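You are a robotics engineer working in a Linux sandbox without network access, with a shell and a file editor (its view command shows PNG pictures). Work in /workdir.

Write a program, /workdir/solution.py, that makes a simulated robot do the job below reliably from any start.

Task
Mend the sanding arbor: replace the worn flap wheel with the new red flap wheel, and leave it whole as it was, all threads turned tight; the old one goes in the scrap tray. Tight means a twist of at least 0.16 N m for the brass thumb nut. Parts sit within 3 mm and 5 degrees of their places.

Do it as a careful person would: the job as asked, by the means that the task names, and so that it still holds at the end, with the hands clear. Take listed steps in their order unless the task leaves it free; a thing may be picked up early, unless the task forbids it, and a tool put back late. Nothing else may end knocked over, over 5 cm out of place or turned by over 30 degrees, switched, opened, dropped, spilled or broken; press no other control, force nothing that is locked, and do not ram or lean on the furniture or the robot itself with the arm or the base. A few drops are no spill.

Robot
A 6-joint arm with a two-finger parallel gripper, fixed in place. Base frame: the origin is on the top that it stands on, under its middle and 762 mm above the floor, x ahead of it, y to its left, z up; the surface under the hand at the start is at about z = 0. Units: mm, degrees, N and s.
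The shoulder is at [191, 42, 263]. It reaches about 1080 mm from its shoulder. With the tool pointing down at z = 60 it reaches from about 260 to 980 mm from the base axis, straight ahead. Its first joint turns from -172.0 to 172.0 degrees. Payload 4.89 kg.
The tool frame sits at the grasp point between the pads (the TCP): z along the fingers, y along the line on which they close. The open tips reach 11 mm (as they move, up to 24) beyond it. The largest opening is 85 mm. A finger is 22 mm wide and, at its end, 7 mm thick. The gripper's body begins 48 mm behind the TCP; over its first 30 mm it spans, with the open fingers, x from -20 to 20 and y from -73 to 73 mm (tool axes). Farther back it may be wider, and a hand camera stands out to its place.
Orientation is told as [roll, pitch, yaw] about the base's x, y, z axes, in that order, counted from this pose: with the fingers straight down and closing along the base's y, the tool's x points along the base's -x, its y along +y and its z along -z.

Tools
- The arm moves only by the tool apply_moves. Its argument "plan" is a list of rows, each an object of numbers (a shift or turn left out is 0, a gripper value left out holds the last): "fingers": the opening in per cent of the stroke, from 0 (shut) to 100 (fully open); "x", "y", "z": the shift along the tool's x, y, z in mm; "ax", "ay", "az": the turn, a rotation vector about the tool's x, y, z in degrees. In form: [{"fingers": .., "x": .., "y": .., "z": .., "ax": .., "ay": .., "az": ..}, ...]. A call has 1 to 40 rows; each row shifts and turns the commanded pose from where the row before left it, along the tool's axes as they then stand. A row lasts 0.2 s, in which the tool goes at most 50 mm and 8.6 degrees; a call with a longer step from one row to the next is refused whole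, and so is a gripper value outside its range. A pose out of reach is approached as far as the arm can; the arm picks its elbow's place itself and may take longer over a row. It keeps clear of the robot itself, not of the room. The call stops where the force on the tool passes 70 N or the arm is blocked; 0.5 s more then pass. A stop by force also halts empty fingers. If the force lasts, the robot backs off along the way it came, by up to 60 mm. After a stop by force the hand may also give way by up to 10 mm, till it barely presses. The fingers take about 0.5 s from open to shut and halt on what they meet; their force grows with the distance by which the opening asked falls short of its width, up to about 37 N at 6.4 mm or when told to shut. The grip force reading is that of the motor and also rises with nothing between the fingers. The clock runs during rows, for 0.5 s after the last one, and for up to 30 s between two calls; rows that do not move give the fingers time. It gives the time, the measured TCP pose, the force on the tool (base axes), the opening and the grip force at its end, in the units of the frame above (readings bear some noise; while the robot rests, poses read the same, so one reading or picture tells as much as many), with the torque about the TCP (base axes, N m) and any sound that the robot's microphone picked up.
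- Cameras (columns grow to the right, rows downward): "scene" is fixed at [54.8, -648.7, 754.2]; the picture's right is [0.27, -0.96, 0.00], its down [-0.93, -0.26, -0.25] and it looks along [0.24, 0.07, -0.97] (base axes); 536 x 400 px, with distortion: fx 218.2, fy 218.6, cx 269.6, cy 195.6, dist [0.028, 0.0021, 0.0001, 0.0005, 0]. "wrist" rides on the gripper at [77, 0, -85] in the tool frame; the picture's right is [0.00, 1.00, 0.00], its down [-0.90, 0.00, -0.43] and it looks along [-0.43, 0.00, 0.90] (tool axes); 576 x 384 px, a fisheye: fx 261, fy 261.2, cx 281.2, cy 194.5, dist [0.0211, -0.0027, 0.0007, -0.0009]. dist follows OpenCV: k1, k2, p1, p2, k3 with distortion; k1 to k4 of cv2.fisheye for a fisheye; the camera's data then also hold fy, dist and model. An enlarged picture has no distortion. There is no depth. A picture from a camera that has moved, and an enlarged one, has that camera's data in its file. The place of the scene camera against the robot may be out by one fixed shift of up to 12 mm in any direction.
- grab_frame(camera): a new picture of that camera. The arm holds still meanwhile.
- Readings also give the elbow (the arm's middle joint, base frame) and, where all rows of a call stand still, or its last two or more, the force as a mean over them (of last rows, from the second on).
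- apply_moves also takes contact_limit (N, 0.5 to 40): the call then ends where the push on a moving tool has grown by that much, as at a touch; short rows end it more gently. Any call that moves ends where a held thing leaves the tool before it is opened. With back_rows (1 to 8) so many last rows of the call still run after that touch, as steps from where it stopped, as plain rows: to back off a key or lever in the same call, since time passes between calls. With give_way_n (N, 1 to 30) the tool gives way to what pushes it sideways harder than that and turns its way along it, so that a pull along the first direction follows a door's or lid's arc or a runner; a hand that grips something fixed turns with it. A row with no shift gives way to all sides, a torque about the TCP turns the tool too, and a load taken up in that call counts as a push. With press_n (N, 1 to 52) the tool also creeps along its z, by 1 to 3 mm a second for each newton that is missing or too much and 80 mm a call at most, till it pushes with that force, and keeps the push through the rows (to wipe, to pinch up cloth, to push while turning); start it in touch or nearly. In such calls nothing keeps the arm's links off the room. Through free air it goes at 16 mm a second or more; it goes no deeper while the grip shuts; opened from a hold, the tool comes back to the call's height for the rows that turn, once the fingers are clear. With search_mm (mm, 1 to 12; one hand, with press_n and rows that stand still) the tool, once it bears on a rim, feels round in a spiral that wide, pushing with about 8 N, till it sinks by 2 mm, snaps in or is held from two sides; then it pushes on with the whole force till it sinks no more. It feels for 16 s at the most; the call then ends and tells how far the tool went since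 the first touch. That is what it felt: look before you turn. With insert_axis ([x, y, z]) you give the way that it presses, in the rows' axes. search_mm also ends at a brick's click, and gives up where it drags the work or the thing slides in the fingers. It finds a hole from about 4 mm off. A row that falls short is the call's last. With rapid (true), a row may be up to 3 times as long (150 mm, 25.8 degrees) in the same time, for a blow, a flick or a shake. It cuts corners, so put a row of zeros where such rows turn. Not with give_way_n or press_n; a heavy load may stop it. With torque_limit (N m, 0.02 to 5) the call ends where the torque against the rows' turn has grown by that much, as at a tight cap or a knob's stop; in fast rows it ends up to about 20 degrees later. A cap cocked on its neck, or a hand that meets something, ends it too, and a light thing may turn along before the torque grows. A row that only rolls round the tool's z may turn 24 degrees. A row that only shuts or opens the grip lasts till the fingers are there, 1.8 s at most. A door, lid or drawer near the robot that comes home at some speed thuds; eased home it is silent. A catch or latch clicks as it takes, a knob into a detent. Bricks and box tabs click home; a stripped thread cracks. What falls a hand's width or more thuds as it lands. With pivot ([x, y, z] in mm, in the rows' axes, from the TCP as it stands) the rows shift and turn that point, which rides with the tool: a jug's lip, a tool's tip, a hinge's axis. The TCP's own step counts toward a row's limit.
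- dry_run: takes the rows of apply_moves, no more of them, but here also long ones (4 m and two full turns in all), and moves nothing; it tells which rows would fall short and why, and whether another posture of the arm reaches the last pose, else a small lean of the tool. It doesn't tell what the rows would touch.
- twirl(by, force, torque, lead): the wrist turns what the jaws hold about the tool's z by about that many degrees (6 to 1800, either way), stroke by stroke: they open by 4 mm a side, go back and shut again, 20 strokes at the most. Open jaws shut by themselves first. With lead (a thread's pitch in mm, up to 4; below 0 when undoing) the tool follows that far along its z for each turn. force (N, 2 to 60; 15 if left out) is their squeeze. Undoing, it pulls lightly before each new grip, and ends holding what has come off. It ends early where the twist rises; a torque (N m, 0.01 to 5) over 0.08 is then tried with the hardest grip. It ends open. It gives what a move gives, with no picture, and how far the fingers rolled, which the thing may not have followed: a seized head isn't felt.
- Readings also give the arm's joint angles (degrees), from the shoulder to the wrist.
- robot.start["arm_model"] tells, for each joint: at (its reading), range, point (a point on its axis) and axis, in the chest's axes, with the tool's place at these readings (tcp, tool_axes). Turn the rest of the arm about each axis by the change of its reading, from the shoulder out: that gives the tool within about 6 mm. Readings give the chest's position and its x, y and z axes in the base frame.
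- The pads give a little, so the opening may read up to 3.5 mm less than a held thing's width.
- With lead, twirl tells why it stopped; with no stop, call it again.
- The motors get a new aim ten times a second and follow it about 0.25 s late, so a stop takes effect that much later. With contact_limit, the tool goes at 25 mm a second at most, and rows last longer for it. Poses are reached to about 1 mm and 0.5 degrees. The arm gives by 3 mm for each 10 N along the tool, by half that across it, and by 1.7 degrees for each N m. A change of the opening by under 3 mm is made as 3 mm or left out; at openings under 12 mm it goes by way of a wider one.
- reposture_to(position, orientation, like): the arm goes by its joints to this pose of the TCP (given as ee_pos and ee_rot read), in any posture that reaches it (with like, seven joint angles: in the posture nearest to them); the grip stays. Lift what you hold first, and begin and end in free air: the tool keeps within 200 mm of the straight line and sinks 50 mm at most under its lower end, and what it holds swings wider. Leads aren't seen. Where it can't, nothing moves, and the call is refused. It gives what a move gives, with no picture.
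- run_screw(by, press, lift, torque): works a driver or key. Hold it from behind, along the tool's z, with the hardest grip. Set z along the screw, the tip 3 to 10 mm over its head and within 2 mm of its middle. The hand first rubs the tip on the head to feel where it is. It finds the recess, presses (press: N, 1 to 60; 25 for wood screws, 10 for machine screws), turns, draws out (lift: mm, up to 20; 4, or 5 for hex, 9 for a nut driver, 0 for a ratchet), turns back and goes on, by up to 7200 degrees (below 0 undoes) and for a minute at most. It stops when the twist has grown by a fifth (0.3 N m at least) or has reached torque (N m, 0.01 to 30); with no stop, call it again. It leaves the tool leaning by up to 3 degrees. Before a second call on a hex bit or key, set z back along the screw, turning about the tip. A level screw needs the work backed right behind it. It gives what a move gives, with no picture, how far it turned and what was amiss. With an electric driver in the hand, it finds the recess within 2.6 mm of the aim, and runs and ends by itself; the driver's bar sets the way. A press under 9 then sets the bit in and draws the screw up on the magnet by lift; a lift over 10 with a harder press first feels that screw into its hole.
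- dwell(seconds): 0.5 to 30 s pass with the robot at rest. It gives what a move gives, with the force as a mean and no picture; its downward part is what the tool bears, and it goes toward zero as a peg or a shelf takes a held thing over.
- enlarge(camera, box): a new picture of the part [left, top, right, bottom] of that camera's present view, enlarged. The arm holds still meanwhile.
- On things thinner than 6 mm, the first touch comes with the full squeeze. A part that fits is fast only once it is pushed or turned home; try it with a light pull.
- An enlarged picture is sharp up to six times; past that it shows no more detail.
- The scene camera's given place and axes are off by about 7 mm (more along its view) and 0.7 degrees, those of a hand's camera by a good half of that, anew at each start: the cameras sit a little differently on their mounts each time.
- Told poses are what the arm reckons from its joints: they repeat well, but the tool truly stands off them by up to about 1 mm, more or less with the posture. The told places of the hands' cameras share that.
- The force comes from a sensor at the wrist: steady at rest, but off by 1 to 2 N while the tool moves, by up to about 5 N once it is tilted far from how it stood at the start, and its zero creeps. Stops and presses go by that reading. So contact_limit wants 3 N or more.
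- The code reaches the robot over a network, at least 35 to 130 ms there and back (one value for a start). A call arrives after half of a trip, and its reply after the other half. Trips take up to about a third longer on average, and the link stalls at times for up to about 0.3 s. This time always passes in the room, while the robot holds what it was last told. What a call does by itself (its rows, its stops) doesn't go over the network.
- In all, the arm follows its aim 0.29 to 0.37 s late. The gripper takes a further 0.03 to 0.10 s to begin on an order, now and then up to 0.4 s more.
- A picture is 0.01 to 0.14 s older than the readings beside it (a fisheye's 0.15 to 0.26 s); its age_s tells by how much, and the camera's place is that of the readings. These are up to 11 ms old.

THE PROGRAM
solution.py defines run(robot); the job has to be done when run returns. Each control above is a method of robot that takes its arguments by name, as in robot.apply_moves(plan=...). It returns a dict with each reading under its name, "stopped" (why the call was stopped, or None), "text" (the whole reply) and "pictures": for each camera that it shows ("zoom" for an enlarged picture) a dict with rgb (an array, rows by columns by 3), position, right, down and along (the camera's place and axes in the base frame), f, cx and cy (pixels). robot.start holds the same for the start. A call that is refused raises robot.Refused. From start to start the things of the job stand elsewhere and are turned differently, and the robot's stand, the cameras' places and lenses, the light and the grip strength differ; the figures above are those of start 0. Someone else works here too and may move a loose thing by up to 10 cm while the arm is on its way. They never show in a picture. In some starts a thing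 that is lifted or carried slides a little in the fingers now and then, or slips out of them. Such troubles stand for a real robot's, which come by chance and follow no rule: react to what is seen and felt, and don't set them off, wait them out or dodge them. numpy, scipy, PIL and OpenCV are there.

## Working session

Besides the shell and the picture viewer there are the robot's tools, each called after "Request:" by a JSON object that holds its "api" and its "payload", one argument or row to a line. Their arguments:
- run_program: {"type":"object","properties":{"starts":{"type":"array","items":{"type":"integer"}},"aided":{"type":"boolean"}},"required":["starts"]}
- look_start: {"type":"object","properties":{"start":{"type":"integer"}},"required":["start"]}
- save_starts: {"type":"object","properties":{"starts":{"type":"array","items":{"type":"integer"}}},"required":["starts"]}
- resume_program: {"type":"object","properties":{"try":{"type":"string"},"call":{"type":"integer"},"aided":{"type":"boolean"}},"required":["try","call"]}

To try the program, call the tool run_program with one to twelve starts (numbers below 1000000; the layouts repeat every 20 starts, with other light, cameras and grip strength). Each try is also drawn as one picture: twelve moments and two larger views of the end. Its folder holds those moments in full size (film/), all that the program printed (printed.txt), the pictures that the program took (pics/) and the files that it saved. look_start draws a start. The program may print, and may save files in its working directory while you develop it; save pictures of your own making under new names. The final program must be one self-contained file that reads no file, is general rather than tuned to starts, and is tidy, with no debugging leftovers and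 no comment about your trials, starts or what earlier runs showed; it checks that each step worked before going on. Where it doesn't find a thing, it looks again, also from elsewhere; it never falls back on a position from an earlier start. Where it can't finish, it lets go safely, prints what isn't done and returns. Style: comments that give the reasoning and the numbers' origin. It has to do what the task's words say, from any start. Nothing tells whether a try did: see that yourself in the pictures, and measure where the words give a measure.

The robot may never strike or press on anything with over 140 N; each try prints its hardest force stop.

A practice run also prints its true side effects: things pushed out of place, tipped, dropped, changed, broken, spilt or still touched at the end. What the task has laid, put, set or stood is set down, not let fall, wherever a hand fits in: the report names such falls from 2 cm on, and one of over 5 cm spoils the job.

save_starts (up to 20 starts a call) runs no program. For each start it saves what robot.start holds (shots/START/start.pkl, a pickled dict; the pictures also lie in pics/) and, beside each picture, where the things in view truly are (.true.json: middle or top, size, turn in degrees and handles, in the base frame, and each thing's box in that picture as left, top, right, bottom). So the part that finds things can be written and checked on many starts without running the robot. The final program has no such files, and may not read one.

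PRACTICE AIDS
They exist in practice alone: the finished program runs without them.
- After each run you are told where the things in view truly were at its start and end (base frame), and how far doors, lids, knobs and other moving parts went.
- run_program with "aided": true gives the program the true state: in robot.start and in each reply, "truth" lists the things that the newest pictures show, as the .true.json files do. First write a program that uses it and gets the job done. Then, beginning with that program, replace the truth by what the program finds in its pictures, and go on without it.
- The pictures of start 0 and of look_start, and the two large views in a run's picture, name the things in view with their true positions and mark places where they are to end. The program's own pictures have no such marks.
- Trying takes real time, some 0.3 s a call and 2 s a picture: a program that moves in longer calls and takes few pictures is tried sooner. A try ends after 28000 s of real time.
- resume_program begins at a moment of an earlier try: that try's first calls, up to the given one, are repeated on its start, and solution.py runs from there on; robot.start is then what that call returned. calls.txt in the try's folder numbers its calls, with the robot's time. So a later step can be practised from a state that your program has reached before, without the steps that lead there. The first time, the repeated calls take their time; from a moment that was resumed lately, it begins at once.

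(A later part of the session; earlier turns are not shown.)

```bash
        for merit, tcp, axes in sorted(options, key=lambda option: -option[0]):
            joints = arm.posture(tcp, axes) if merit > -500 else None
            if joints is None:
                continue
            wrist = arm.chain(joints)[0][4:]
            if wrist[:, 2].min() < 100 or self.bench.clearance(wrist, None, self.stack_top()) < 65:
                continue
            if arm.posture(tcp + 70 * UP, axes) is not None and arm.can(tcp, axes, CLEAR):
                return tcp, axes
        raise Setback("the hand has no way to get there")

    def grip_point(self, part, pose, axes):
        """The TCP and the width of a grip; the finger tips' lowest corner stays 1.5 mm above what the part is on."""
        height, width, bite = part.tilted_grip if pose.tilt > 12 else part.grip
        tips = pose.at(height) + axes[:, 2] * bite
        under = max(part.lowest(pose), MAT_TOP * self.bench.on_mat(tips + circle(width / 2 + 16, 8)).any())
        tips[2] = max(tips[2], under + 1.5 + 11 * abs(axes[2, 0]))
        return tips - axes[:, 2] * tip_reach(width), width

    def plan_grip(self, part, pose):
        """The hand's axes for a grip across the part with room round it, and if possible along its axis."""
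        bench, middle = self.bench, part.middle(pose)
        if self.on_spindle(pose) and pose.tilt < 90:
            return hand_down(bench.yaw)
        x, y, _ = bench.local(middle)
        with contextlib.suppress(Setback):
            self.travel(bench.place(min(x + 60, bench.half[0] - 60), y, CLEAR + 15), opening=85)
        clutter, options = self.clutter(part, self.arm.look(), middle, 90), []
        for yaw, pitch in itertools.product(bench.yaw + np.arange(-180, 180, 10), range(PITCHES[0], 41, 4)):
            axes = hand_down(yaw, pitch)
            skew, lean = abs(90 - angle(axes[:, 1], pose.axis)), part.upright_pitch(pose.axis @ axes)
            tcp, width = self.grip_point(part, pose, axes)
            tried = sum(abs(wrap(2 * (yaw - other))) < 50 for other in self.blocked_yaws)
            cost = 0.02 * abs(yaw - bench.yaw) + 0.7 * skew + 0.05 * abs(pitch) + 15 * tried
            # Best is a grip that can go straight to the arbor; next, one that the hand can set upright.
            cost += 0.3 * min(abs(lean), 15) + 0.3 * abs(lean - np.clip(lean, *PITCHES))
            room = self.room(tcp, axes, width + 18, clutter)
            options.append((room + 4 * min(room, 1) - cost, tcp, axes))
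        return self.choose(options)[1]

    def reach_for(self, part, pose, axes):
        """Bring the open fingers round the part, looking just above it and again down there, in case it is moved."""
        arm = self.arm
        tcp, width = self.grip_point(part, pose, axes)
        self.travel(at_height(tcp, CLEAR + 5), axes, opening=width + 18)
        hover = part.highest(pose) + 45
        if hover < CLEAR and arm.move(at_height(tcp, hover), contact_limit=8):
            self.blocked_yaws.append(yaw_of(axes))
            raise Setback(f"something is in the way above the {part.name}")
        pose = self.confirm(part, pose, 12)
        tcp, _ = self.grip_point(part, pose, axes)
        arm.settle(at_height(tcp, arm.tcp[2]))
        if arm.move(tcp, step=10, contact_limit=6) and arm.tcp[2] > tcp[2] + 2:
            self.blocked_yaws.append(yaw_of(axes))
            raise Setback(f"the fingers met something on the way down to the {part.name}")
        return self.confirm(part, pose, 4)

    def pick(self, part, pose):
        arm, mounted = self.arm, self.on_spindle(pose)
        axes = self.plan_grip(part, pose)
        pose = self.reach_for(part, pose, axes)
        if mounted and part is NUT and pose.tilt < 90:
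            pose = self.unscrew(pose)
        else:
            arm.shut()
        if abs(arm.opening - self.grip_point(part, pose, axes)[1]) > 4:
            self.blocked_yaws.append(yaw_of(axes))
            raise Setback(f"the fingers closed to {arm.opening} mm, not on the {part.name}")
        # The pads centre the part and square it.
        local = pose.seen_from(arm.tcp, arm.axes)
        self.held, arm.laden, self.blocked_yaws = part, True, []
        self.in_hand = part.around(part.middle(local) * [1, 0, 1], local.axis * [1, 0, 1])
        self.stack = [other for other in self.stack if other is not part]
        if mounted and part.lowest(pose) < SPINDLE_TIP + 3:
            if self.sticks(SPINDLE_TIP + 6 - part.lowest(pose)):
                raise Setback(f"the {part.name} sticks on the spindle")
        elif not mounted:
            arm.rise(arm.tcp[2] + 15)
            self.measure_in_hand()

    def set_down(self, spots, merits, clutter):
        """Set the held part down, by feel and as upright as the hand can turn it, at the best of some spots."""
        arm, bench, part = self.arm, self.bench, self.held
        best = np.clip(part.upright_pitch(self.in_hand.axis), *PITCHES)
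        options = []
        for yaw, pitch in itertools.product(bench.yaw + np.arange(-180, 180, 30),
                                            np.unique(np.clip(best + np.arange(-12, 13, 4), *PITCHES))):
            axes = hand_down(yaw, pitch)
            hanging = self.in_hand.carried_by(np.zeros(3), axes)
            # A pitched finger's corner may touch the mat a few mm before the part does.
            lowest = min(part.lowest(hanging), (hand_points(round(arm.opening)) @ axes[2]).min())
            cost = 0.6 * part.off_upright(hanging) + part.lowest(hanging) - lowest
            cost += 0.01 * abs(wrap(yaw - yaw_of(arm.axes)))
            for spot, merit in zip(spots, merits):
                tcp = at_height(spot - part.middle(hanging), bench.floor(spot) - lowest)
                options.append((merit + 2 * self.room(tcp, axes, arm.opening + 12, clutter) - cost, tcp, axes))
        goal, axes = self.choose(options)
        self.travel(goal + 42 * UP, axes)
        if arm.move(goal + 8 * UP, step=10, contact_limit=5) and arm.tcp[2] > goal[2] + 14:
            raise Setback(f"something is in the way of the {part.name}")
        arm.move(goal - 7 * UP, step=1.5, contact_limit=4)
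        self.let_go()

    def let_go(self):
        arm, part = self.arm, self.held
        self.where[part], self.held = self.in_hand.carried_by(arm.tcp, arm.axes), None
        self.fallen.discard(part)
        arm.open(arm.opening + 12)
        arm.rise(arm.tcp[2] + 35)

    def park(self):
        """Set the held part on a free spot of the mat, near the arbor and rather on the robot's side."""
        bench, part = self.bench, self.held
        clutter = self.clutter(part, self.overview, bench.middle, 380)
        spots = np.array([bench.place(x, y, 0) for x in np.arange(45 - bench.half[0], bench.half[0] - 60, 15)
                          for y in np.arange(45 - bench.half[1], bench.half[1] - 45, 15)])
        room = np.minimum.reduce([clutter.query(spots[:, :2])[0],
                                  box_distance(bench.local(spots, bench.arbor), HOLDER_HALF),
                                  box_distance(bench.local(spots, bench.tray), TRAY_HALF)])
        merits = np.minimum(room - part.radius - 40, 0) - 0.1 * np.linalg.norm(spots - bench.arbor, axis=1)
        merits -= 0.03 * np.linalg.norm(spots, axis=1) + 0.05 * np.abs(bench.local(spots)[:, 0])
        best = np.argsort(-merits)[:48:3]
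        self.set_down(spots[best], merits[best] - merits.max(), clutter)

    def scrap(self):
        """Set the held wheel in the tray, as near its middle as the arm reaches."""
        offsets = np.array([[x, y, 0] for x in range(-24, 25, 8) for y in range(-24, 25, 8)])
        self.set_down(self.bench.tray + offsets @ self.bench.axes.T, -0.15 * np.linalg.norm(offsets, axis=1), None)

    def mount(self):
        """Slip the held part over the spindle and down to its seat; the nut, onto its thread and tight."""
        arm, bench, part, below = self.arm, self.bench, self.held, self.stack[-1]
        axes = hand_down(bench.yaw)
        # With the hand 50 mm short of it, the arbor shows beside the held part.
        self.travel(at_height(bench.arbor, CLEAR) - 50 * axes[:, 0], axes)
        self.measure_in_hand()
        try:
            bench.arbor = at_height(self.confirm(below, Pose(at_height(bench.arbor, below.seat)), 12).foot, 0)
        except Setback:
            self.park()
            self.locate(below)
            raise
        lean = angle(self.in_hand.axis, -UP)
        if lean > 6:
            return self.park()
        if lean > 1.5:
            axes = swing(axes @ self.in_hand.axis, UP) @ axes
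        hanging = axes @ self.in_hand.foot
        arm.settle(at_height(bench.arbor, SPINDLE_TIP + 5) - hanging, axes)
        if part is NUT:
            return self.screw_on(SPINDLE_TIP - hanging[2])
        seated = part.seat - hanging[2]
        for _ in range(3):
            arm.move(at_height(arm.tcp, seated - 5), step=2.5, contact_limit=6)
            if arm.tcp[2] < seated + 2.5:
                return self.let_go()
            arm.rows([{}] * 5, press_n=8, search_mm=4)
            if arm.tcp[2] < seated + 1.5:
                return self.let_go()
        raise Setback(f"the {part.name} doesn't go down the spindle")

    # ------------------------------------------------------------ the thread

    def sticks(self, lift):
        """Lift what is held, gently: the holder weighs 24 N and would come along. True if it doesn't follow."""
        return self.arm.move(self.arm.tcp + lift * UP, step=1.5 if lift < 10 else 5, contact_limit=10)

    def unscrew(self, pose):
        """Turn the nut up to the spindle's tip; ends holding it, free of the thread."""
        arm, height = self.arm, pose.foot[2]
        above = arm.tcp[2] - height
        for _ in range(16):
            if height < SPINDLE_TIP - 0.3:
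                by = np.clip((SPINDLE_TIP - height) * 360 / PITCH, 120, 720)
                height += arm.twirl(-by, force=45, lead=-PITCH) * PITCH / 360
                continue
            if not arm.laden:
                arm.settle(at_height(self.bench.arbor, SPINDLE_TIP + above))
            arm.shut()
            held = Pose(at_height(self.bench.arbor, arm.tcp[2] - above)).seen_from(arm.tcp, arm.axes)
            if not self.sticks(7):
                return held.carried_by(arm.tcp, arm.axes)
            height -= 0.6
        raise Setback("the nut doesn't come off its thread")

    def screw_on(self, touch):
        """Start the nut without letting go, for it would fall if the thread hadn't caught; then run it down."""
        arm = self.arm
        arm.move(at_height(arm.tcp, touch - 5), step=1.5, contact_limit=5)
        arm.rows([{"az": min(150, 168 - arm.joints[6]) / 10}] * 10, press_n=5)
        arm.aim = hand_down(yaw_of(arm.axes))
        if not self.sticks(8):
            raise Setback("the nut didn't catch the thread")
        self.where[NUT], self.held = Pose(at_height(self.bench.arbor, NUT.seat)), None
        self.fallen.discard(NUT)
        self.run_down()

    def run_down(self):
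        arm = self.arm
        for _ in range(8):
            arm.twirl(720, force=30, lead=PITCH, torque=0.17)
            if arm.stopped:
                break
        arm.open(47)
        arm.rise(CLEAR)

    def prove_tight(self):
        """Twist the seated nut with the hardest grip until it bears well over the 0.16 N m asked for."""
        arm = self.arm
        self.reach_for(NUT, Pose(at_height(self.bench.arbor, NUT.seat)), hand_down(self.bench.yaw))
        zero = arm.twist
        arm.shut()
        borne = []
        for _ in range(12):
            arm.rows([{"az": 1}] * 3 + [{}] * 2)
            borne.append(-(arm.twist - zero))
            if min(borne[-2:]) > 0.2 and len(borne) > 1:
                break
        arm.open(47)
        arm.rise(CLEAR)
        return np.mean(borne[-2:])

    # ------------------------------------------------------------ the steps

    def recover(self):
        """After a setback: note where a lost part would have fallen, and get the hand empty and clear."""
        arm, part = self.arm, self.held
        if part and not arm.laden:
            self.where[part] = part.around(self.below(part, self.in_hand.carried_by(arm.tcp, arm.axes).foot), UP)
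            self.fallen.add(part)
            self.held = None
        if self.held and arm.tcp[2] < CLEAR - 10 and self.sticks(CLEAR - arm.tcp[2]):
            self.let_go()
        if self.held:
            self.survey()
            self.park()
        else:
            arm.open(max(arm.opening + 8, 40))
        arm.rise(CLEAR)

    def bring(self, part, arrived, deliver):
        troubled = False
        for _ in range(16):
            try:
                if troubled:
                    self.recover()
                troubled = False
                pose = self.locate(part)
                if arrived(part, pose):
                    return
                self.pick(part, pose)
                deliver() if abs(part.upright_pitch(self.in_hand.axis)) < 6 else self.park()
            except Setback as trouble:
                print(f"{part.name}: {trouble}; looking again")
                troubled = True
        raise GiveUp(f"the {part.name} couldn't be put in its place")

    def aside(self, part, pose):
        return part.lowest(pose) < MAT_TOP + 6 and not self.bench.in_tray(pose.foot)

    def scrapped(self, part, pose):
        """A part that fell into its place is still taken up and set down properly."""
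        self.find_tray()
        lying = part.off_upright(pose) < 8 and part.lowest(pose) < TRAY_FLOOR + 5
        return self.bench.in_tray(pose.foot, 0.6 * part.radius) and lying and part not in self.fallen

    def seated(self, part, pose):
        if self.on_spindle(pose) and pose.tilt < 4 and abs(pose.foot[2] - part.seat) < 2 and part not in self.fallen:
            self.stack += [part] * (part not in self.stack)
            return True
        return False

    def tighten(self):
        twist = self.prove_tight()
        if twist < 0.18:
            raise GiveUp(f"the nut bears only {twist:.2f} N m")

    def steps(self):
        return [("find the mat and the tray", self.find_bench),
                ("find the arbor", self.find_arbor),
                ("take off the nut", lambda: self.bring(NUT, self.aside, self.park)),
                ("take off the flange", lambda: self.bring(FLANGE, self.aside, self.park)),
                ("put the worn wheel in the tray", lambda: self.bring(WORN, self.scrapped, self.scrap)),
                ("put on the red wheel", lambda: self.bring(RED, self.seated, self.mount)),
                ("put on the flange", lambda: self.bring(FLANGE, self.seated, self.mount)),
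                ("put on the nut", lambda: self.bring(NUT, self.seated, self.mount)),
                ("tighten the nut", self.tighten)]


def run(robot):
    job = Job(robot)
    steps = job.steps()
    try:
        while steps:
            steps[0][1]()
            steps.pop(0)
        job.arm.rise(260)
        print("done")
    except (GiveUp, Setback, robot.Refused) as trouble:
        print(f"{trouble}. Not done: " + ", ".join(name for name, _ in steps))
EOF
python - <<'EOF'
p='/workdir/dev/p1_vision.py'; s=open(p).read()
s=s.replace("import functools\n","import contextlib\nimport functools\n") if "import functools" in s else s
s=s.replace('''def hand_down(''','''def circle(radius, count, z=0):
    return ring(radius, 2 * np.pi * np.arange(count) / count, z)


def hand_down(''')
s=s.replace("def circle(r, z):\n            a = np","def rim(r, z):\n            a = np").replace("                circle(r, z)","                rim(r, z)").replace("circle(self.radius - 0.4, z)","rim(self.radius - 0.4, z)")
open(p,'w').write(s)
EOF
grep -n "import" dev/p0_head.py dev/p1_vision.py | head -12
cat > dev/t_cand.py <<'EOF'
import sys; sys.path.insert(0,'/workdir/dev')
from t_data import *
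for run,i,r in samples():
    part=PARTS[r['part']]; j=job_of(r); t=r['truth']; j.first_views=[view_of(run,d) for d in r['refs']]
    for a in r['all']:
        if a['name'] in PARTS: j.where[PARTS[a['name']]]=PARTS[a['name']].around(np.array(a['centre']),UP)
    j.where[SPINDLE]=Pose(j.bench.arbor+74*UP); j.where[part]=Pose(j.bench.arbor+100*UP)
    out=[]
    for d in r['surveys']:
        c=j.candidates(part,view_of(run,d)); e=[np.abs(x-t['centre']).max() for x in c]
        k=[n for n,x in enumerate(e) if x<30]
        out.append(f"rank {k[0]}/{len(c)} err {e[k[0]]:2.0f}" if k else f"MISS /{len(c)} {min(e+[999]):.0f}")
    if any('rank 0' not in o for o in out): print(run[5:],i,part.name[:6],j.bench.local(np.array(t['centre']),j.bench.arbor).round(),t['tilt'],out)
EOF
python dev/t_cand.py
```

```text
dev/p1_vision.py:1:import contextlib
dev/p1_vision.py:2:import functools
dev/p1_vision.py:3:import itertools
dev/p1_vision.py:5:import cv2
dev/p1_vision.py:6:import numpy as np
dev/p1_vision.py:7:from scipy.ndimage import map_coordinates
dev/p1_vision.py:8:from scipy.optimize import least_squares
dev/p1_vision.py:9:from scipy.spatial import cKDTree
dev/p1_vision.py:10:from scipy.spatial.transform import Rotation
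018_start23 3 clampi [  0.  -1. 111.] 0 ['rank 1/9 err  5', 'rank 0/4 err  6']
018_start23 4 clampi [  0.  -0. 111.] 0 ['rank 1/4 err  5', 'rank 0/5 err  7']
018_start23 5 clampi [  0.  -1. 111.] 0 ['rank 0/4 err  6', 'rank 1/5 err  5']
018_start23 7 worn f [-138. -308.   29.] 90 ['rank 1/5 err 13', 'rank 1/6 err 13']
018_start30 2 clampi [-248.  -96.    7.] 180 ['MISS /5 233', 'rank 0/8 err  2']
018_start61 1 brass  [-122.   92.    8.] 0 ['rank 0/1 err  2', 'MISS /2 391']
018_start61 2 clampi [ 14. -12. 121.] 41 ['rank 1/6 err 11', 'rank 1/5 err 11']
018_start61 3 clampi [ 19. -16. 111.] 0 ['rank 4/10 err 10', 'rank 0/3 err 10']
018_start66 3 clampi [102.  64.  19.] 0 ['rank 0/7 err  3', 'rank 1/5 err  3']
018_start67 0 brass  [-93. -47.  20.] 0 ['rank 0/1 err  0', 'MISS /1 639']
018_start67 4 clampi [  77. -132.   19.] 0 ['rank 1/17 err  4', 'rank 0/8 err  3']
018_start69 0 brass  [55.  7. 20.] 180 ['MISS /1 92', 'rank 0/2 err  1']
018_start69 5 worn f [24. 40. 67.] 0 ['rank 0/4 err 29', 'MISS /4 32']
018_start72 3 clampi [79. -8. 19.] 0 ['MISS /5 91', 'rank 0/7 err  2']
```

```bash
cd /workdir; ls; ls dev; cat dev/build.sh; wc -l dev/p*.py; cat dev/p0_head.py dev/p1_vision.py
```

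```text
__pycache__
dev
dev_bak_017
pics
runs
shots
solution.py
start0
aided2.py
base.py
build.sh
cal.pkl
collect.py
core.py
h_data.py
h_flip.py
h_t1.py
hook.py
p0_head.py
p1_vision.py
p2_arm.py
p3_bench.py
p4_job.py
sheet.py
t_cand.py
t_data.py
t_geom.py
t_grain.py
t_map.py
t_neg.py
t_prof.py
t_prof2.py
t_show.py
t_show2.py
t_starts.py
t_var.py
tools.py
#!/bin/bash
# build.sh final | dev [extra hook files]
cd /workdir
cat dev/p0_head.py dev/p1_vision.py dev/p2_arm.py dev/p3_bench.py dev/p4_job.py > dev/core.py
if [ "$1" = final ]; then cp dev/core.py solution.py; else shift; cat dev/core.py dev/hook.py "$@" > solution.py; fi
python -m py_compile solution.py && wc -l solution.py
    6 dev/p0_head.py
  473 dev/p1_vision.py
  193 dev/p2_arm.py
  138 dev/p3_bench.py
  606 dev/p4_job.py
 1416 total
"""Mend the sanding arbor: nut, flange and worn wheel come off; red wheel, flange and nut go on.

Every part is moved by the same loop: find it with the hand camera, stop if it already is where it belongs,
else pick it up and deliver it. A part that was moved, slid or dropped is thus simply found and fetched again.
Units are mm, degrees and N; heights count from the bench top.
"""
import contextlib
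import functools
import itertools

import cv2
import numpy as np
from scipy.ndimage import map_coordinates
from scipy.optimize import least_squares
from scipy.spatial import cKDTree
from scipy.spatial.transform import Rotation

UP = np.array([0.0, 0.0, 1.0])
# Shares of a fitted outline that lie on the picture's lines. Chance fits on other things reach a quarter or so.
FAINTLY, SEEN, CLEARLY = 0.1, 0.27, 0.42


# ---------------------------------------------------------------- geometry

def unit(v):
    return np.asarray(v, float) / np.linalg.norm(v)


def turn(axis, degrees):
    return cv2.Rodrigues(unit(axis) * np.radians(degrees))[0]


def angle(a, b):
    return np.degrees(np.arctan2(np.linalg.norm(np.cross(a, b)), np.dot(a, b)))


def swing(a, b):
    """The shortest rotation that takes direction a to direction b."""
    normal = np.cross(a, b)
    if np.linalg.norm(normal) < 1e-9:
        normal = np.cross(a, [0.6, 0.8, 0])
    return turn(normal, angle(a, b))


def wrap(degrees):
    return (degrees + 180) % 360 - 180


def at_height(point, z):
    return np.array([point[0], point[1], z], float)


def gap(a, b):
    """Distance as seen from above."""
    return float(np.hypot(a[0] - b[0], a[1] - b[1]))


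def ring(radius, angles, z):
    return np.stack(np.broadcast_arrays(radius * np.cos(angles), radius * np.sin(angles), z), -1)


def circle(radius, count, z=0):
    return ring(radius, 2 * np.pi * np.arange(count) / count, z)


def hand_down(yaw, pitch=0.0):
    """Tool axes (as columns), fingers down. A positive pitch about the closing line raises the camera's side."""
    return turn(UP, yaw) @ turn([0, 1, 0], pitch) @ np.diag([-1.0, 1.0, -1.0])


def yaw_of(axes):
    return np.degrees(np.arctan2(-axes[0, 1], axes[1, 1]))


def tip_reach(opening):
    """How far the finger tips stand beyond the TCP: they swing on 57 mm links, from 11 mm (open) to 24."""
    return np.sqrt(56.8 ** 2 - (opening / 2 - 5.3) ** 2) - 32.3


class Pose:
    """Where a round part is: the middle of its lower face, and the direction from there to its upper face."""

    def __init__(self, foot, axis=UP, score=0.0):
        self.foot, self.axis, self.score = np.array(foot, float), unit(axis), score

    def at(self, height):
        return self.foot + height * self.axis

    @property
    def tilt(self):
        return angle(self.axis, UP)

    def seen_from(self, origin, axes):
        return Pose((self.foot - origin) @ axes, self.axis @ axes, self.score)

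    def carried_by(self, origin, axes):
        return Pose(origin + axes @ self.foot, axes @ self.axis, self.score)


# ---------------------------------------------------------------- pictures

class View:
    """A picture with its camera. mount corrects the told camera: a shift (mm) and a turn (degrees) in its own axes."""

    def __init__(self, picture, mount=np.zeros(6), hand=None):
        self.data, self.rgb, self.hand = picture, picture.get("rgb"), hand
        self.focal = np.array([picture["f"], picture.get("fy", picture["f"])])
        self.middle = np.array([picture["cx"], picture["cy"]])
        self.model = picture.get("model")
        self.memo = {}
        self.remount(mount)

    def remount(self, mount):
        told = Rotation.from_matrix(np.array([self.data[k] for k in ("right", "down", "along")]).T).as_matrix()
        self.eye = np.asarray(self.data["position"]) + told @ mount[:3]
        self.axes = told @ Rotation.from_rotvec(mount[3:], degrees=True).as_matrix()

    def project(self, points):
        v = (np.asarray(points, float) - self.eye) @ self.axes
        k = self.data.get("dist")
        if self.model == "fisheye":
            r = np.hypot(v[..., 0], v[..., 1]) + 1e-9
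            t = np.arctan2(r, v[..., 2])
            flat = v[..., :2] * (t * np.polyval([k[3], k[2], k[1], k[0], 1], np.minimum(t, 1.4) ** 2) / r)[..., None]
        else:
            flat = v[..., :2] / np.maximum(v[..., 2:], 1e-3)
            if self.model == "radial":
                flat = flat * np.polyval([k[4], k[1], k[0], 1], np.minimum((flat ** 2).sum(-1), 4))[..., None]
        return flat * self.focal + self.middle

    def ray(self, pixel):
        flat = (np.asarray(pixel, float) - self.middle) / self.focal
        if self.model:
            undistort = cv2.fisheye.undistortPoints if self.model == "fisheye" else cv2.undistortPoints
            flat = undistort(flat.reshape(1, 1, 2), np.eye(3), np.asarray(self.data["dist"], float)).ravel()
        return self.axes @ unit([flat[0], flat[1], 1])

    def on_level(self, pixel, z):
        ray = self.ray(pixel)
        return self.eye + ray * (z - self.eye[2]) / ray[2]

    def px_per_mm(self, point):
        return self.focal[0] / np.linalg.norm(point - self.eye)

    def shows(self, pixels, margin=2):
        height, width = self.rgb.shape[:2]
        return ((pixels > margin) & (pixels < np.array([width, height]) - 1 - margin)).all(-1)

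    def behind_fingers(self, points):
        """Which points the hand's own fingers (22 mm wide, 7 thick at the end, then thicker) hide."""
        if self.hand is None:
            return np.zeros(len(points), bool)
        tcp, axes, opening = self.hand
        eye, local = (self.eye - tcp) @ axes, (points - tcp) @ axes
        hidden = np.zeros(len(points), bool)
        for x in np.linspace(-11.5, 11.5, 7):
            share = (x - eye[0]) / np.minimum(local[:, 0] - eye[0], -1e-6)
            _, y, z = (eye + share[:, None] * (local - eye)).T
            back, side = tip_reach(opening) + 1 - z, np.abs(y) - opening / 2
            hidden |= (share < 1) & (back > 0) & (side > -0.7) & (side < 8 + 0.7 * back)
        return hidden

    def tensor(self, blur):
        """The colour structure tensor (xx, xy, yy): edges of any colour or polarity, as bare metal needs.

        The square root evens out dark and bright; the unit is the picture's noise, taken from its flat areas.
        """
        blur = max(0.8, round(blur * 2) / 2)
        if blur not in self.memo:
            image = cv2.GaussianBlur(np.sqrt(self.rgb.astype(np.float32) + 4), (0, 0), blur)
            gx, gy = (cv2.Sobel(image, cv2.CV_32F, *order) for order in ((1, 0), (0, 1)))
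            field = np.stack([(gx * gx).sum(2), (gx * gy).sum(2), (gy * gy).sum(2)])
            self.memo[blur] = field / (np.percentile(field[0] + field[2], 30) + 0.05 / blur)
        return self.memo[blur]

    def grain(self, scale, smear):
        """The direction across the lines within smear mm, as a complex number of twice its angle, 1 long if clear."""
        key = round(scale), smear
        if key not in self.memo:
            xx, xy, yy = (cv2.GaussianBlur(part, (0, 0), smear * scale) for part in self.tensor(0.3 * scale))
            self.memo[key] = (xx - yy + 2j * xy) / (xx + yy + 8)
        return self.memo[key]


def hues(rgb):
    """log(red / green) and log(blue / green): brightness drops out, and a colour cast is a constant shift."""
    logs = np.log(rgb.astype(np.float32) + 8)
    return logs[..., [0, 2]] - logs[..., 1:2]


class Chart:
    """A picture redrawn as a square map of the level on which centre lies."""

    def __init__(self, view, centre, half, cell):
        steps = np.arange(-half, half, cell) + cell / 2
        self.cell = cell
        self.points = centre + np.stack(np.meshgrid(steps, steps, [0.0]), -1)[:, :, 0]
        pixels = view.project(self.points).astype(np.float32)
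        self.seen = view.shows(pixels) & ((self.points - view.eye) @ view.axes[:, 2] > 0)
        self.seen &= ~view.behind_fingers(self.points.reshape(-1, 3)).reshape(self.seen.shape)
        smooth = cv2.GaussianBlur(view.rgb, (0, 0), max(0.6, 0.4 * cell * view.px_per_mm(centre)))
        self.rgb = cv2.remap(smooth, pixels, None, cv2.INTER_LINEAR)
        self.hue = hues(self.rgb)

    def green(self):
        """A warm or cold cast moves the two hues against each other, so their sum marks green in any light."""
        return self.seen & (self.hue.sum(-1) < -0.24) & (self.hue[..., 0] < 0.08) & (self.hue[..., 1] < -0.05)

    def blobs(self, mask, least):
        """The points of each patch of at least that area, largest first; thin lines don't count."""
        mask = cv2.morphologyEx((mask & self.seen).astype(np.uint8), cv2.MORPH_OPEN, np.ones((3, 3)))
        count, labels, stats, _ = cv2.connectedComponentsWithStats(mask)
        kept = [i for i in range(1, count) if stats[i, cv2.CC_STAT_AREA] * self.cell ** 2 >= least]
        return sorted((self.points[labels == i] for i in kept), key=len, reverse=True)


class Shape:
    """A turned part: stacked cylinders (radius, from, to) and the circles (radius, height) that show as edges.

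    The flaps of a wheel show on its side as lines along its axis, and on its faces as lines that all touch one
    circle, of radius flaps.
    """
    EDGE, FACE_FLAP, SIDE_FLAP = range(3)

    def __init__(self, solids, rims, flaps=0):
        self.solids, self.rims, self.flaps = solids, rims, flaps
        self.radius = max(r for r, _, _ in solids)
        self.height = max(top for _, _, top in solids)

    def middle(self, pose):
        return pose.at(self.height / 2)

    def lowest(self, pose):
        lean = np.sin(np.radians(pose.tilt))
        return min(pose.at(z)[2] - r * lean for r, *ends in self.solids for z in ends)

    def highest(self, pose):
        lean = np.sin(np.radians(pose.tilt))
        return max(pose.at(z)[2] + r * lean for r, *ends in self.solids for z in ends)

    def around(self, middle, axis, score=0.0):
        return Pose(middle - unit(axis) * self.height / 2, axis, score)

    def outline(self, pose, view):
        """The lines that the view can show, in the part's own axes: points, tangents and kinds."""
        frame = swing(UP, pose.axis)
        eye = (view.eye - pose.foot) @ frame
        reach, bearing = np.hypot(eye[0], eye[1]), np.arctan2(eye[1], eye[0])
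        lines = []

        def add(points, tangents, kind):
            lines.append(np.c_[points.reshape(-1, 3), tangents.reshape(-1, 3), np.full(points.size // 3, kind)])

        def rim(r, z):
            a = np.linspace(0, 2 * np.pi, int(24 + 3 * min(r, 16)), endpoint=False)
            add(ring(r, a, z), ring(1, a + np.pi / 2, 0), self.EDGE)

        for r, low, high in self.solids:
            if reach > r + 15 and high - low > 5:
                sides = bearing + np.array([-1, 1]) * np.arccos(r / reach)
                a, z = np.meshgrid(sides, np.arange(low + 1.5, high - 1, 1.5))
                add(ring(r, a, z), ring(0, a, 1), self.EDGE)
        steepness = abs(eye[2] - self.height / 2) / max(reach, 1)
        # Seen nearly edge-on, a wheel's face lies hidden behind the ends of its flaps.
        if steepness > 0.3 or not self.flaps:
            for r, z in self.rims:
                rim(r, z)
        if self.flaps and steepness > 0.3:
            a = np.linspace(0, 2 * np.pi, 36, endpoint=False)
            for r, z in itertools.product((18, 20.5, 23), (0.7, self.height - 0.7)):
                add(ring(r, a, z), ring(1, a + np.arcsin(self.flaps / r), 0), self.FACE_FLAP)
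        if self.flaps and steepness < 1:
            a, z = np.meshgrid(bearing + np.linspace(-1, 1, 19), np.linspace(4, self.height - 4, 5))
            add(ring(self.radius, a, z), ring(0, a, 1), self.SIDE_FLAP)
            for z in (0.3, self.height - 0.3):
                rim(self.radius - 0.4, z)
        lines = np.vstack(lines)
        points = lines[:, :3]
        toward = (eye - points) / np.linalg.norm(eye - points, axis=1)[:, None]
        path = points[:, None] + toward[:, None] * np.geomspace(0.4, 70, 24)[:, None]
        radial, z = np.hypot(path[..., 0], path[..., 1]), path[..., 2]
        seen = ~view.behind_fingers(pose.foot + points @ frame.T)
        for r, low, high in self.solids:
            seen &= ~((radial < r - 0.5) & (z > low + 0.3) & (z < high - 0.4)).any(1)
        return points[seen], lines[seen, 3:6], lines[seen, 6]


def drawn(view, pose, points, tangents):
    """Pixels and unit normals of a part's lines."""
    frame = swing(UP, pose.axis)
    pixels = view.project(pose.foot + points @ frame.T)
    along = view.project(pose.foot + (points + 0.1 * tangents) @ frame.T) - pixels
    along /= np.linalg.norm(along, axis=1)[:, None] + 1e-9
    return pixels, along[:, ::-1] * [1, -1]


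def shares(normals):
    """Weights that give each of four directions the same say, so that one long straight edge proves little."""
    kinds = np.rint(np.angle(normals @ [1, 1j]) * 4 / np.pi).astype(int) % 4
    return 0.25 / (np.bincount(kinds, minlength=4)[kinds] + 2)


def agreement(shape, view, pose, scale, smear):
    """A map of how well the picture's lines would run along the outline (1 at best) with the part's middle there."""
    step = max(1, int(smear * scale))
    pixels, normals = drawn(view, pose, *shape.outline(pose, view)[:2])
    cells = np.rint((pixels - view.project(shape.middle(pose))) / step).astype(int)
    half = np.abs(cells).max(initial=1)
    kernel = np.zeros((2 * half + 1, 2 * half + 1), np.complex64)
    np.add.at(kernel, (cells[:, 1] + half, cells[:, 0] + half), shares(normals) * (normals @ [1, 1j]) ** 2)
    field = view.grain(scale, smear)[::step, ::step]
    return sum(cv2.filter2D(np.float32(part(field)), -1, np.float32(part(kernel)), borderType=cv2.BORDER_CONSTANT)
               for part in (np.real, np.imag))


def slide(shape, views, poses, reach, rise, smear):
    """Each of some poses, shifted by up to reach across and rise up or down to where the views agree with it best."""
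    middle = shape.middle(poses[0])
    across, upward = (smear * np.arange(-int(limit / smear), int(limit / smear) + 1) for limit in (reach, rise))
    spots = middle + np.stack(np.meshgrid(across, across, upward), -1).reshape(-1, 3)
    scales = [view.px_per_mm(middle) for view in views]
    cells = [np.rint(view.project(spots) / max(1, int(smear * scale))).astype(int).T + 1
             for view, scale in zip(views, scales)]
    found = []
    for pose in poses:
        total = 0
        for view, scale, (u, v) in zip(views, scales, cells):
            votes = np.pad(agreement(shape, view, pose, scale, smear), 1)
            if len(views) > 1:
                # The views' rays may miss each other by a millimetre.
                votes = (votes + cv2.dilate(votes, np.ones((3, 3)))) / 2
            total = total + votes.take(np.ravel_multi_index((v, u), votes.shape, mode="clip"))
        found.append(shape.around(spots[total.argmax()], pose.axis, total.max() / len(views)))
    return sorted(found, key=lambda pose: -pose.score)


def snap(view, pixels, normals, scale, spread):
    """For each outline point: the offset (px) along its normal to the likeliest edge, and that edge's weight."""
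    offsets = np.linspace(-2.5, 2.5, 31) * spread * scale
    path = pixels[:, None] + normals[:, None] * offsets[:, None]
    xx, xy, yy = (map_coordinates(part, [path[..., 1], path[..., 0]], order=1, mode="nearest")
                  for part in view.tensor(0.3 * spread * scale))
    nx, ny = normals[:, :1], normals[:, 1:]
    across = nx * nx * xx + 2 * nx * ny * xy + ny * ny * yy
    left, here, right = (np.sqrt(np.maximum(across[:, i:29 + i], 0)) for i in range(3))
    clear = np.clip((2 * across - xx - yy) / (xx + yy + 40), 0, 1)[:, 1:-1]
    merit = clear * ((here >= left) & (here > right)) * np.exp(-0.5 * (offsets[1:-1] / (spread * scale)) ** 2)
    rows, best = np.arange(len(pixels)), (merit * here ** 0.3).argmax(1)
    left, here, right = left[rows, best], here[rows, best], right[rows, best]
    between = np.clip(0.5 * (right - left) / np.maximum(2 * here - left - right, 1e-6), -0.5, 0.5)
    return offsets[best + 1] + between * (offsets[1] - offsets[0]), merit[rows, best] * view.shows(pixels)


def matches(shape, view, pose, astray, spread):
    """Points of the part, the picture's lines on which they should lie (a pixel and a normal), weights, and a score.

    An edge's point belongs on the nearest edge. A flap's line, as the picture shows it, has to touch the flaps'
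    circle; the flaps on the side only add to the score. The whole picture is taken to be astray by some pixels.
    """
    points, tangents, kinds = shape.outline(pose, view)
    pixels, normals = drawn(view, pose, points, tangents)
    pixels, share, flap = pixels + astray, shares(normals), kinds != Shape.EDGE
    scale = view.px_per_mm(shape.middle(pose))
    offsets, weights = snap(view, pixels, normals, scale, max(spread, 0.9 / scale))
    if flap.any():
        grain = map_coordinates(view.grain(scale, 1.0), pixels[flap].T[::-1], order=1)
        skew = np.angle(grain * (normals[flap] @ [1, -1j]) ** 2, deg=True) / 2
        offsets[flap], weights[flap] = 0, np.abs(grain) * np.exp(-0.5 * (skew / (6 + 4 * spread)) ** 2)
        normals[flap] = ring(1, np.angle(grain) / 2, 0)[:, :2]
        points[flap] -= tangents[flap] * (points[flap] * tangents[flap]).sum(1)[:, None]
    pulls = normals / scale * np.sqrt(weights * (kinds != Shape.SIDE_FLAP))[:, None]
    return points, pixels + normals * offsets[:, None], pulls, weights @ share


def refine(shape, views, pose, belief=None, spreads=(1.2, 0.8, 0.5, 0.3, 0.3)):
    """Pull a pose onto the lines in the views, with a search band (mm) that narrows.

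    belief(pose) gives further residuals, each in units of its standard deviation. The score of the result is
    the share of the outline that has a line on it.
    """
    # The hand's told place is only good to 1 mm, so each of several views may be shifted a little as a whole.
    slack = np.array([[view.px_per_mm(pose.foot) * (len(views) > 1)] for view in views]) / 2
    astray = np.zeros((len(views), 2))
    for spread in spreads:
        frame, middle = swing(UP, pose.axis), shape.middle(pose)
        terms = [matches(shape, view, pose, shift, spread) for view, shift in zip(views, slack * astray)]

        def moved(x):
            tipped = Rotation.from_rotvec(frame[:, :2] @ x[3:5], degrees=True).as_matrix() @ frame
            return shape.around(middle + x[:3], tipped[:, 2]), tipped, astray + x[5:].reshape(-1, 2)

        def residuals(x):
            trial, tipped, shifts = moved(x)
            # Neighbouring points err together, so each counts as if good to 1 mm only.
            parts = [((view.project(trial.foot + points @ tipped.T) + shift - goals) * pulls).sum(1)
                     for view, shift, (points, goals, pulls, _) in zip(views, slack * shifts, terms)]
            return np.concatenate(parts + [0.02 * x, shifts.ravel()] + ([belief(trial)] if belief else []))

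        steps = np.eye(5 + astray.size)
        base = residuals(0 * steps[0])
        slopes = np.array([(residuals(0.01 * step) - base) / 0.01 for step in steps]).T
        pose, _, astray = moved(np.linalg.lstsq(slopes, -base, rcond=None)[0])
    pose.score = float(np.mean([score for *_, score in terms]))
    return pose


def standing(z, within=0.3):
    """The belief that a part stands upright on a face at height z."""
    return lambda pose: np.r_[pose.axis[:2] / np.radians(0.3), (pose.foot[2] - z) / within]


def find_level(shape, view, guess, reach, belief):
    """Fit a part that is within reach of the guess, about as high and turned alike."""
    for limit, smear in ((reach, 0.8), (2, 0.3)):
        guess, = slide(shape, [view], [guess], limit, 0, smear)
    return refine(shape, [view], guess, belief)


def find_any(shape, views, middle, reach, doubt):
    """The likeliest pose of a part within reach of a point, however it lies; doubt(pose) is taken off its score.

    On a level face it stands upright, stands on its head or lies on its side; else it leans on something.
    Each of these is rarer than the one before and has more freedom to fit, so it has to score somewhat better.
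    """
    def axes(*tilts):
        return [ring(np.sin(t), a, np.cos(t)) for t in np.radians(tilts) for a in np.radians(range(0, 360, 30))]

    def level(pose):
        return pose.axis[:2] / np.radians(0.1)

    def sideways(pose):
        return pose.axis[2:] / np.radians(0.1)

    def neighbours(pose, belief, by):
        ways = [] if belief is level else np.arange(0, 2 * np.pi, np.pi / 3)
        near = [pose.axis] + [swing(UP, pose.axis) @ ring(np.radians(by), way, 1) for way in ways]
        return [shape.around(shape.middle(pose), axis * [1, 1, belief is not sideways]) for axis in near]

    def judged(pose, belief, handicap):
        pose = refine(shape, views, pose, belief)
        pose.score -= handicap + doubt(pose)
        return pose

    found = []
    for handicap, belief, guesses in ((0, level, [UP]), (0.02, level, [-UP]), (0.03, sideways, axes(90)),
                                      (0.05, None, axes(20, 45, 70, 110, 135, 160))):
        if belief is not level and max(pose.score for pose in found) > CLEARLY:
            break
        for pose in slide(shape, views, [shape.around(middle, axis) for axis in guesses], reach, reach, 1.3)[:4]:
            for by, limit, smear in ((12, 8, 1.0), (6, 3, 0.7)):
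                pose = slide(shape, views, neighbours(pose, belief, by), limit, limit, smear)[0]
            found.append(judged(pose, belief, handicap))
    best = max(found, key=lambda pose: pose.score)
    return max(best, judged(best, None, 0.05), key=lambda pose: pose.score)


def calibrate(shape, views, guess):
    """The hand camera's true seat, and a standing part's place, from views of it with the hand turned and shifted.

    The seat is believed to be as told within 2.5 mm across the view, 5 mm along it and 0.4 degrees.
    """
    x, z = np.r_[np.zeros(6), guess.foot[:2]], guess.foot[2]
    for reach, within in ((16, 3), (4, 1), (2, 0.3)):
        fits, rays = [], []
        for view in views:
            view.remount(x[:6])
            fits.append(find_level(shape, view, Pose([*x[6:], z]), reach, standing(z, within)))
            rays.append(unit((fits[-1].at(shape.height) - view.eye) @ view.axes))

        def residuals(x):
            parts = [x[:6] / [2.5, 2.5, 5, 0.4, 0.4, 0.4]]
            for view, ray in zip(views, rays):
                view.remount(x[:6])
                parts.append(np.cross((np.r_[x[6:], z + shape.height] - view.eye) @ view.axes, ray) / 0.15)
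            return np.concatenate(parts)

        x = least_squares(residuals, x, loss="soft_l1").x
    miss = 0.15 * np.abs(residuals(x)[6:]).max()
    return x[:6], Pose([*x[6:], z], UP, np.median([fit.score for fit in fits])), miss
```

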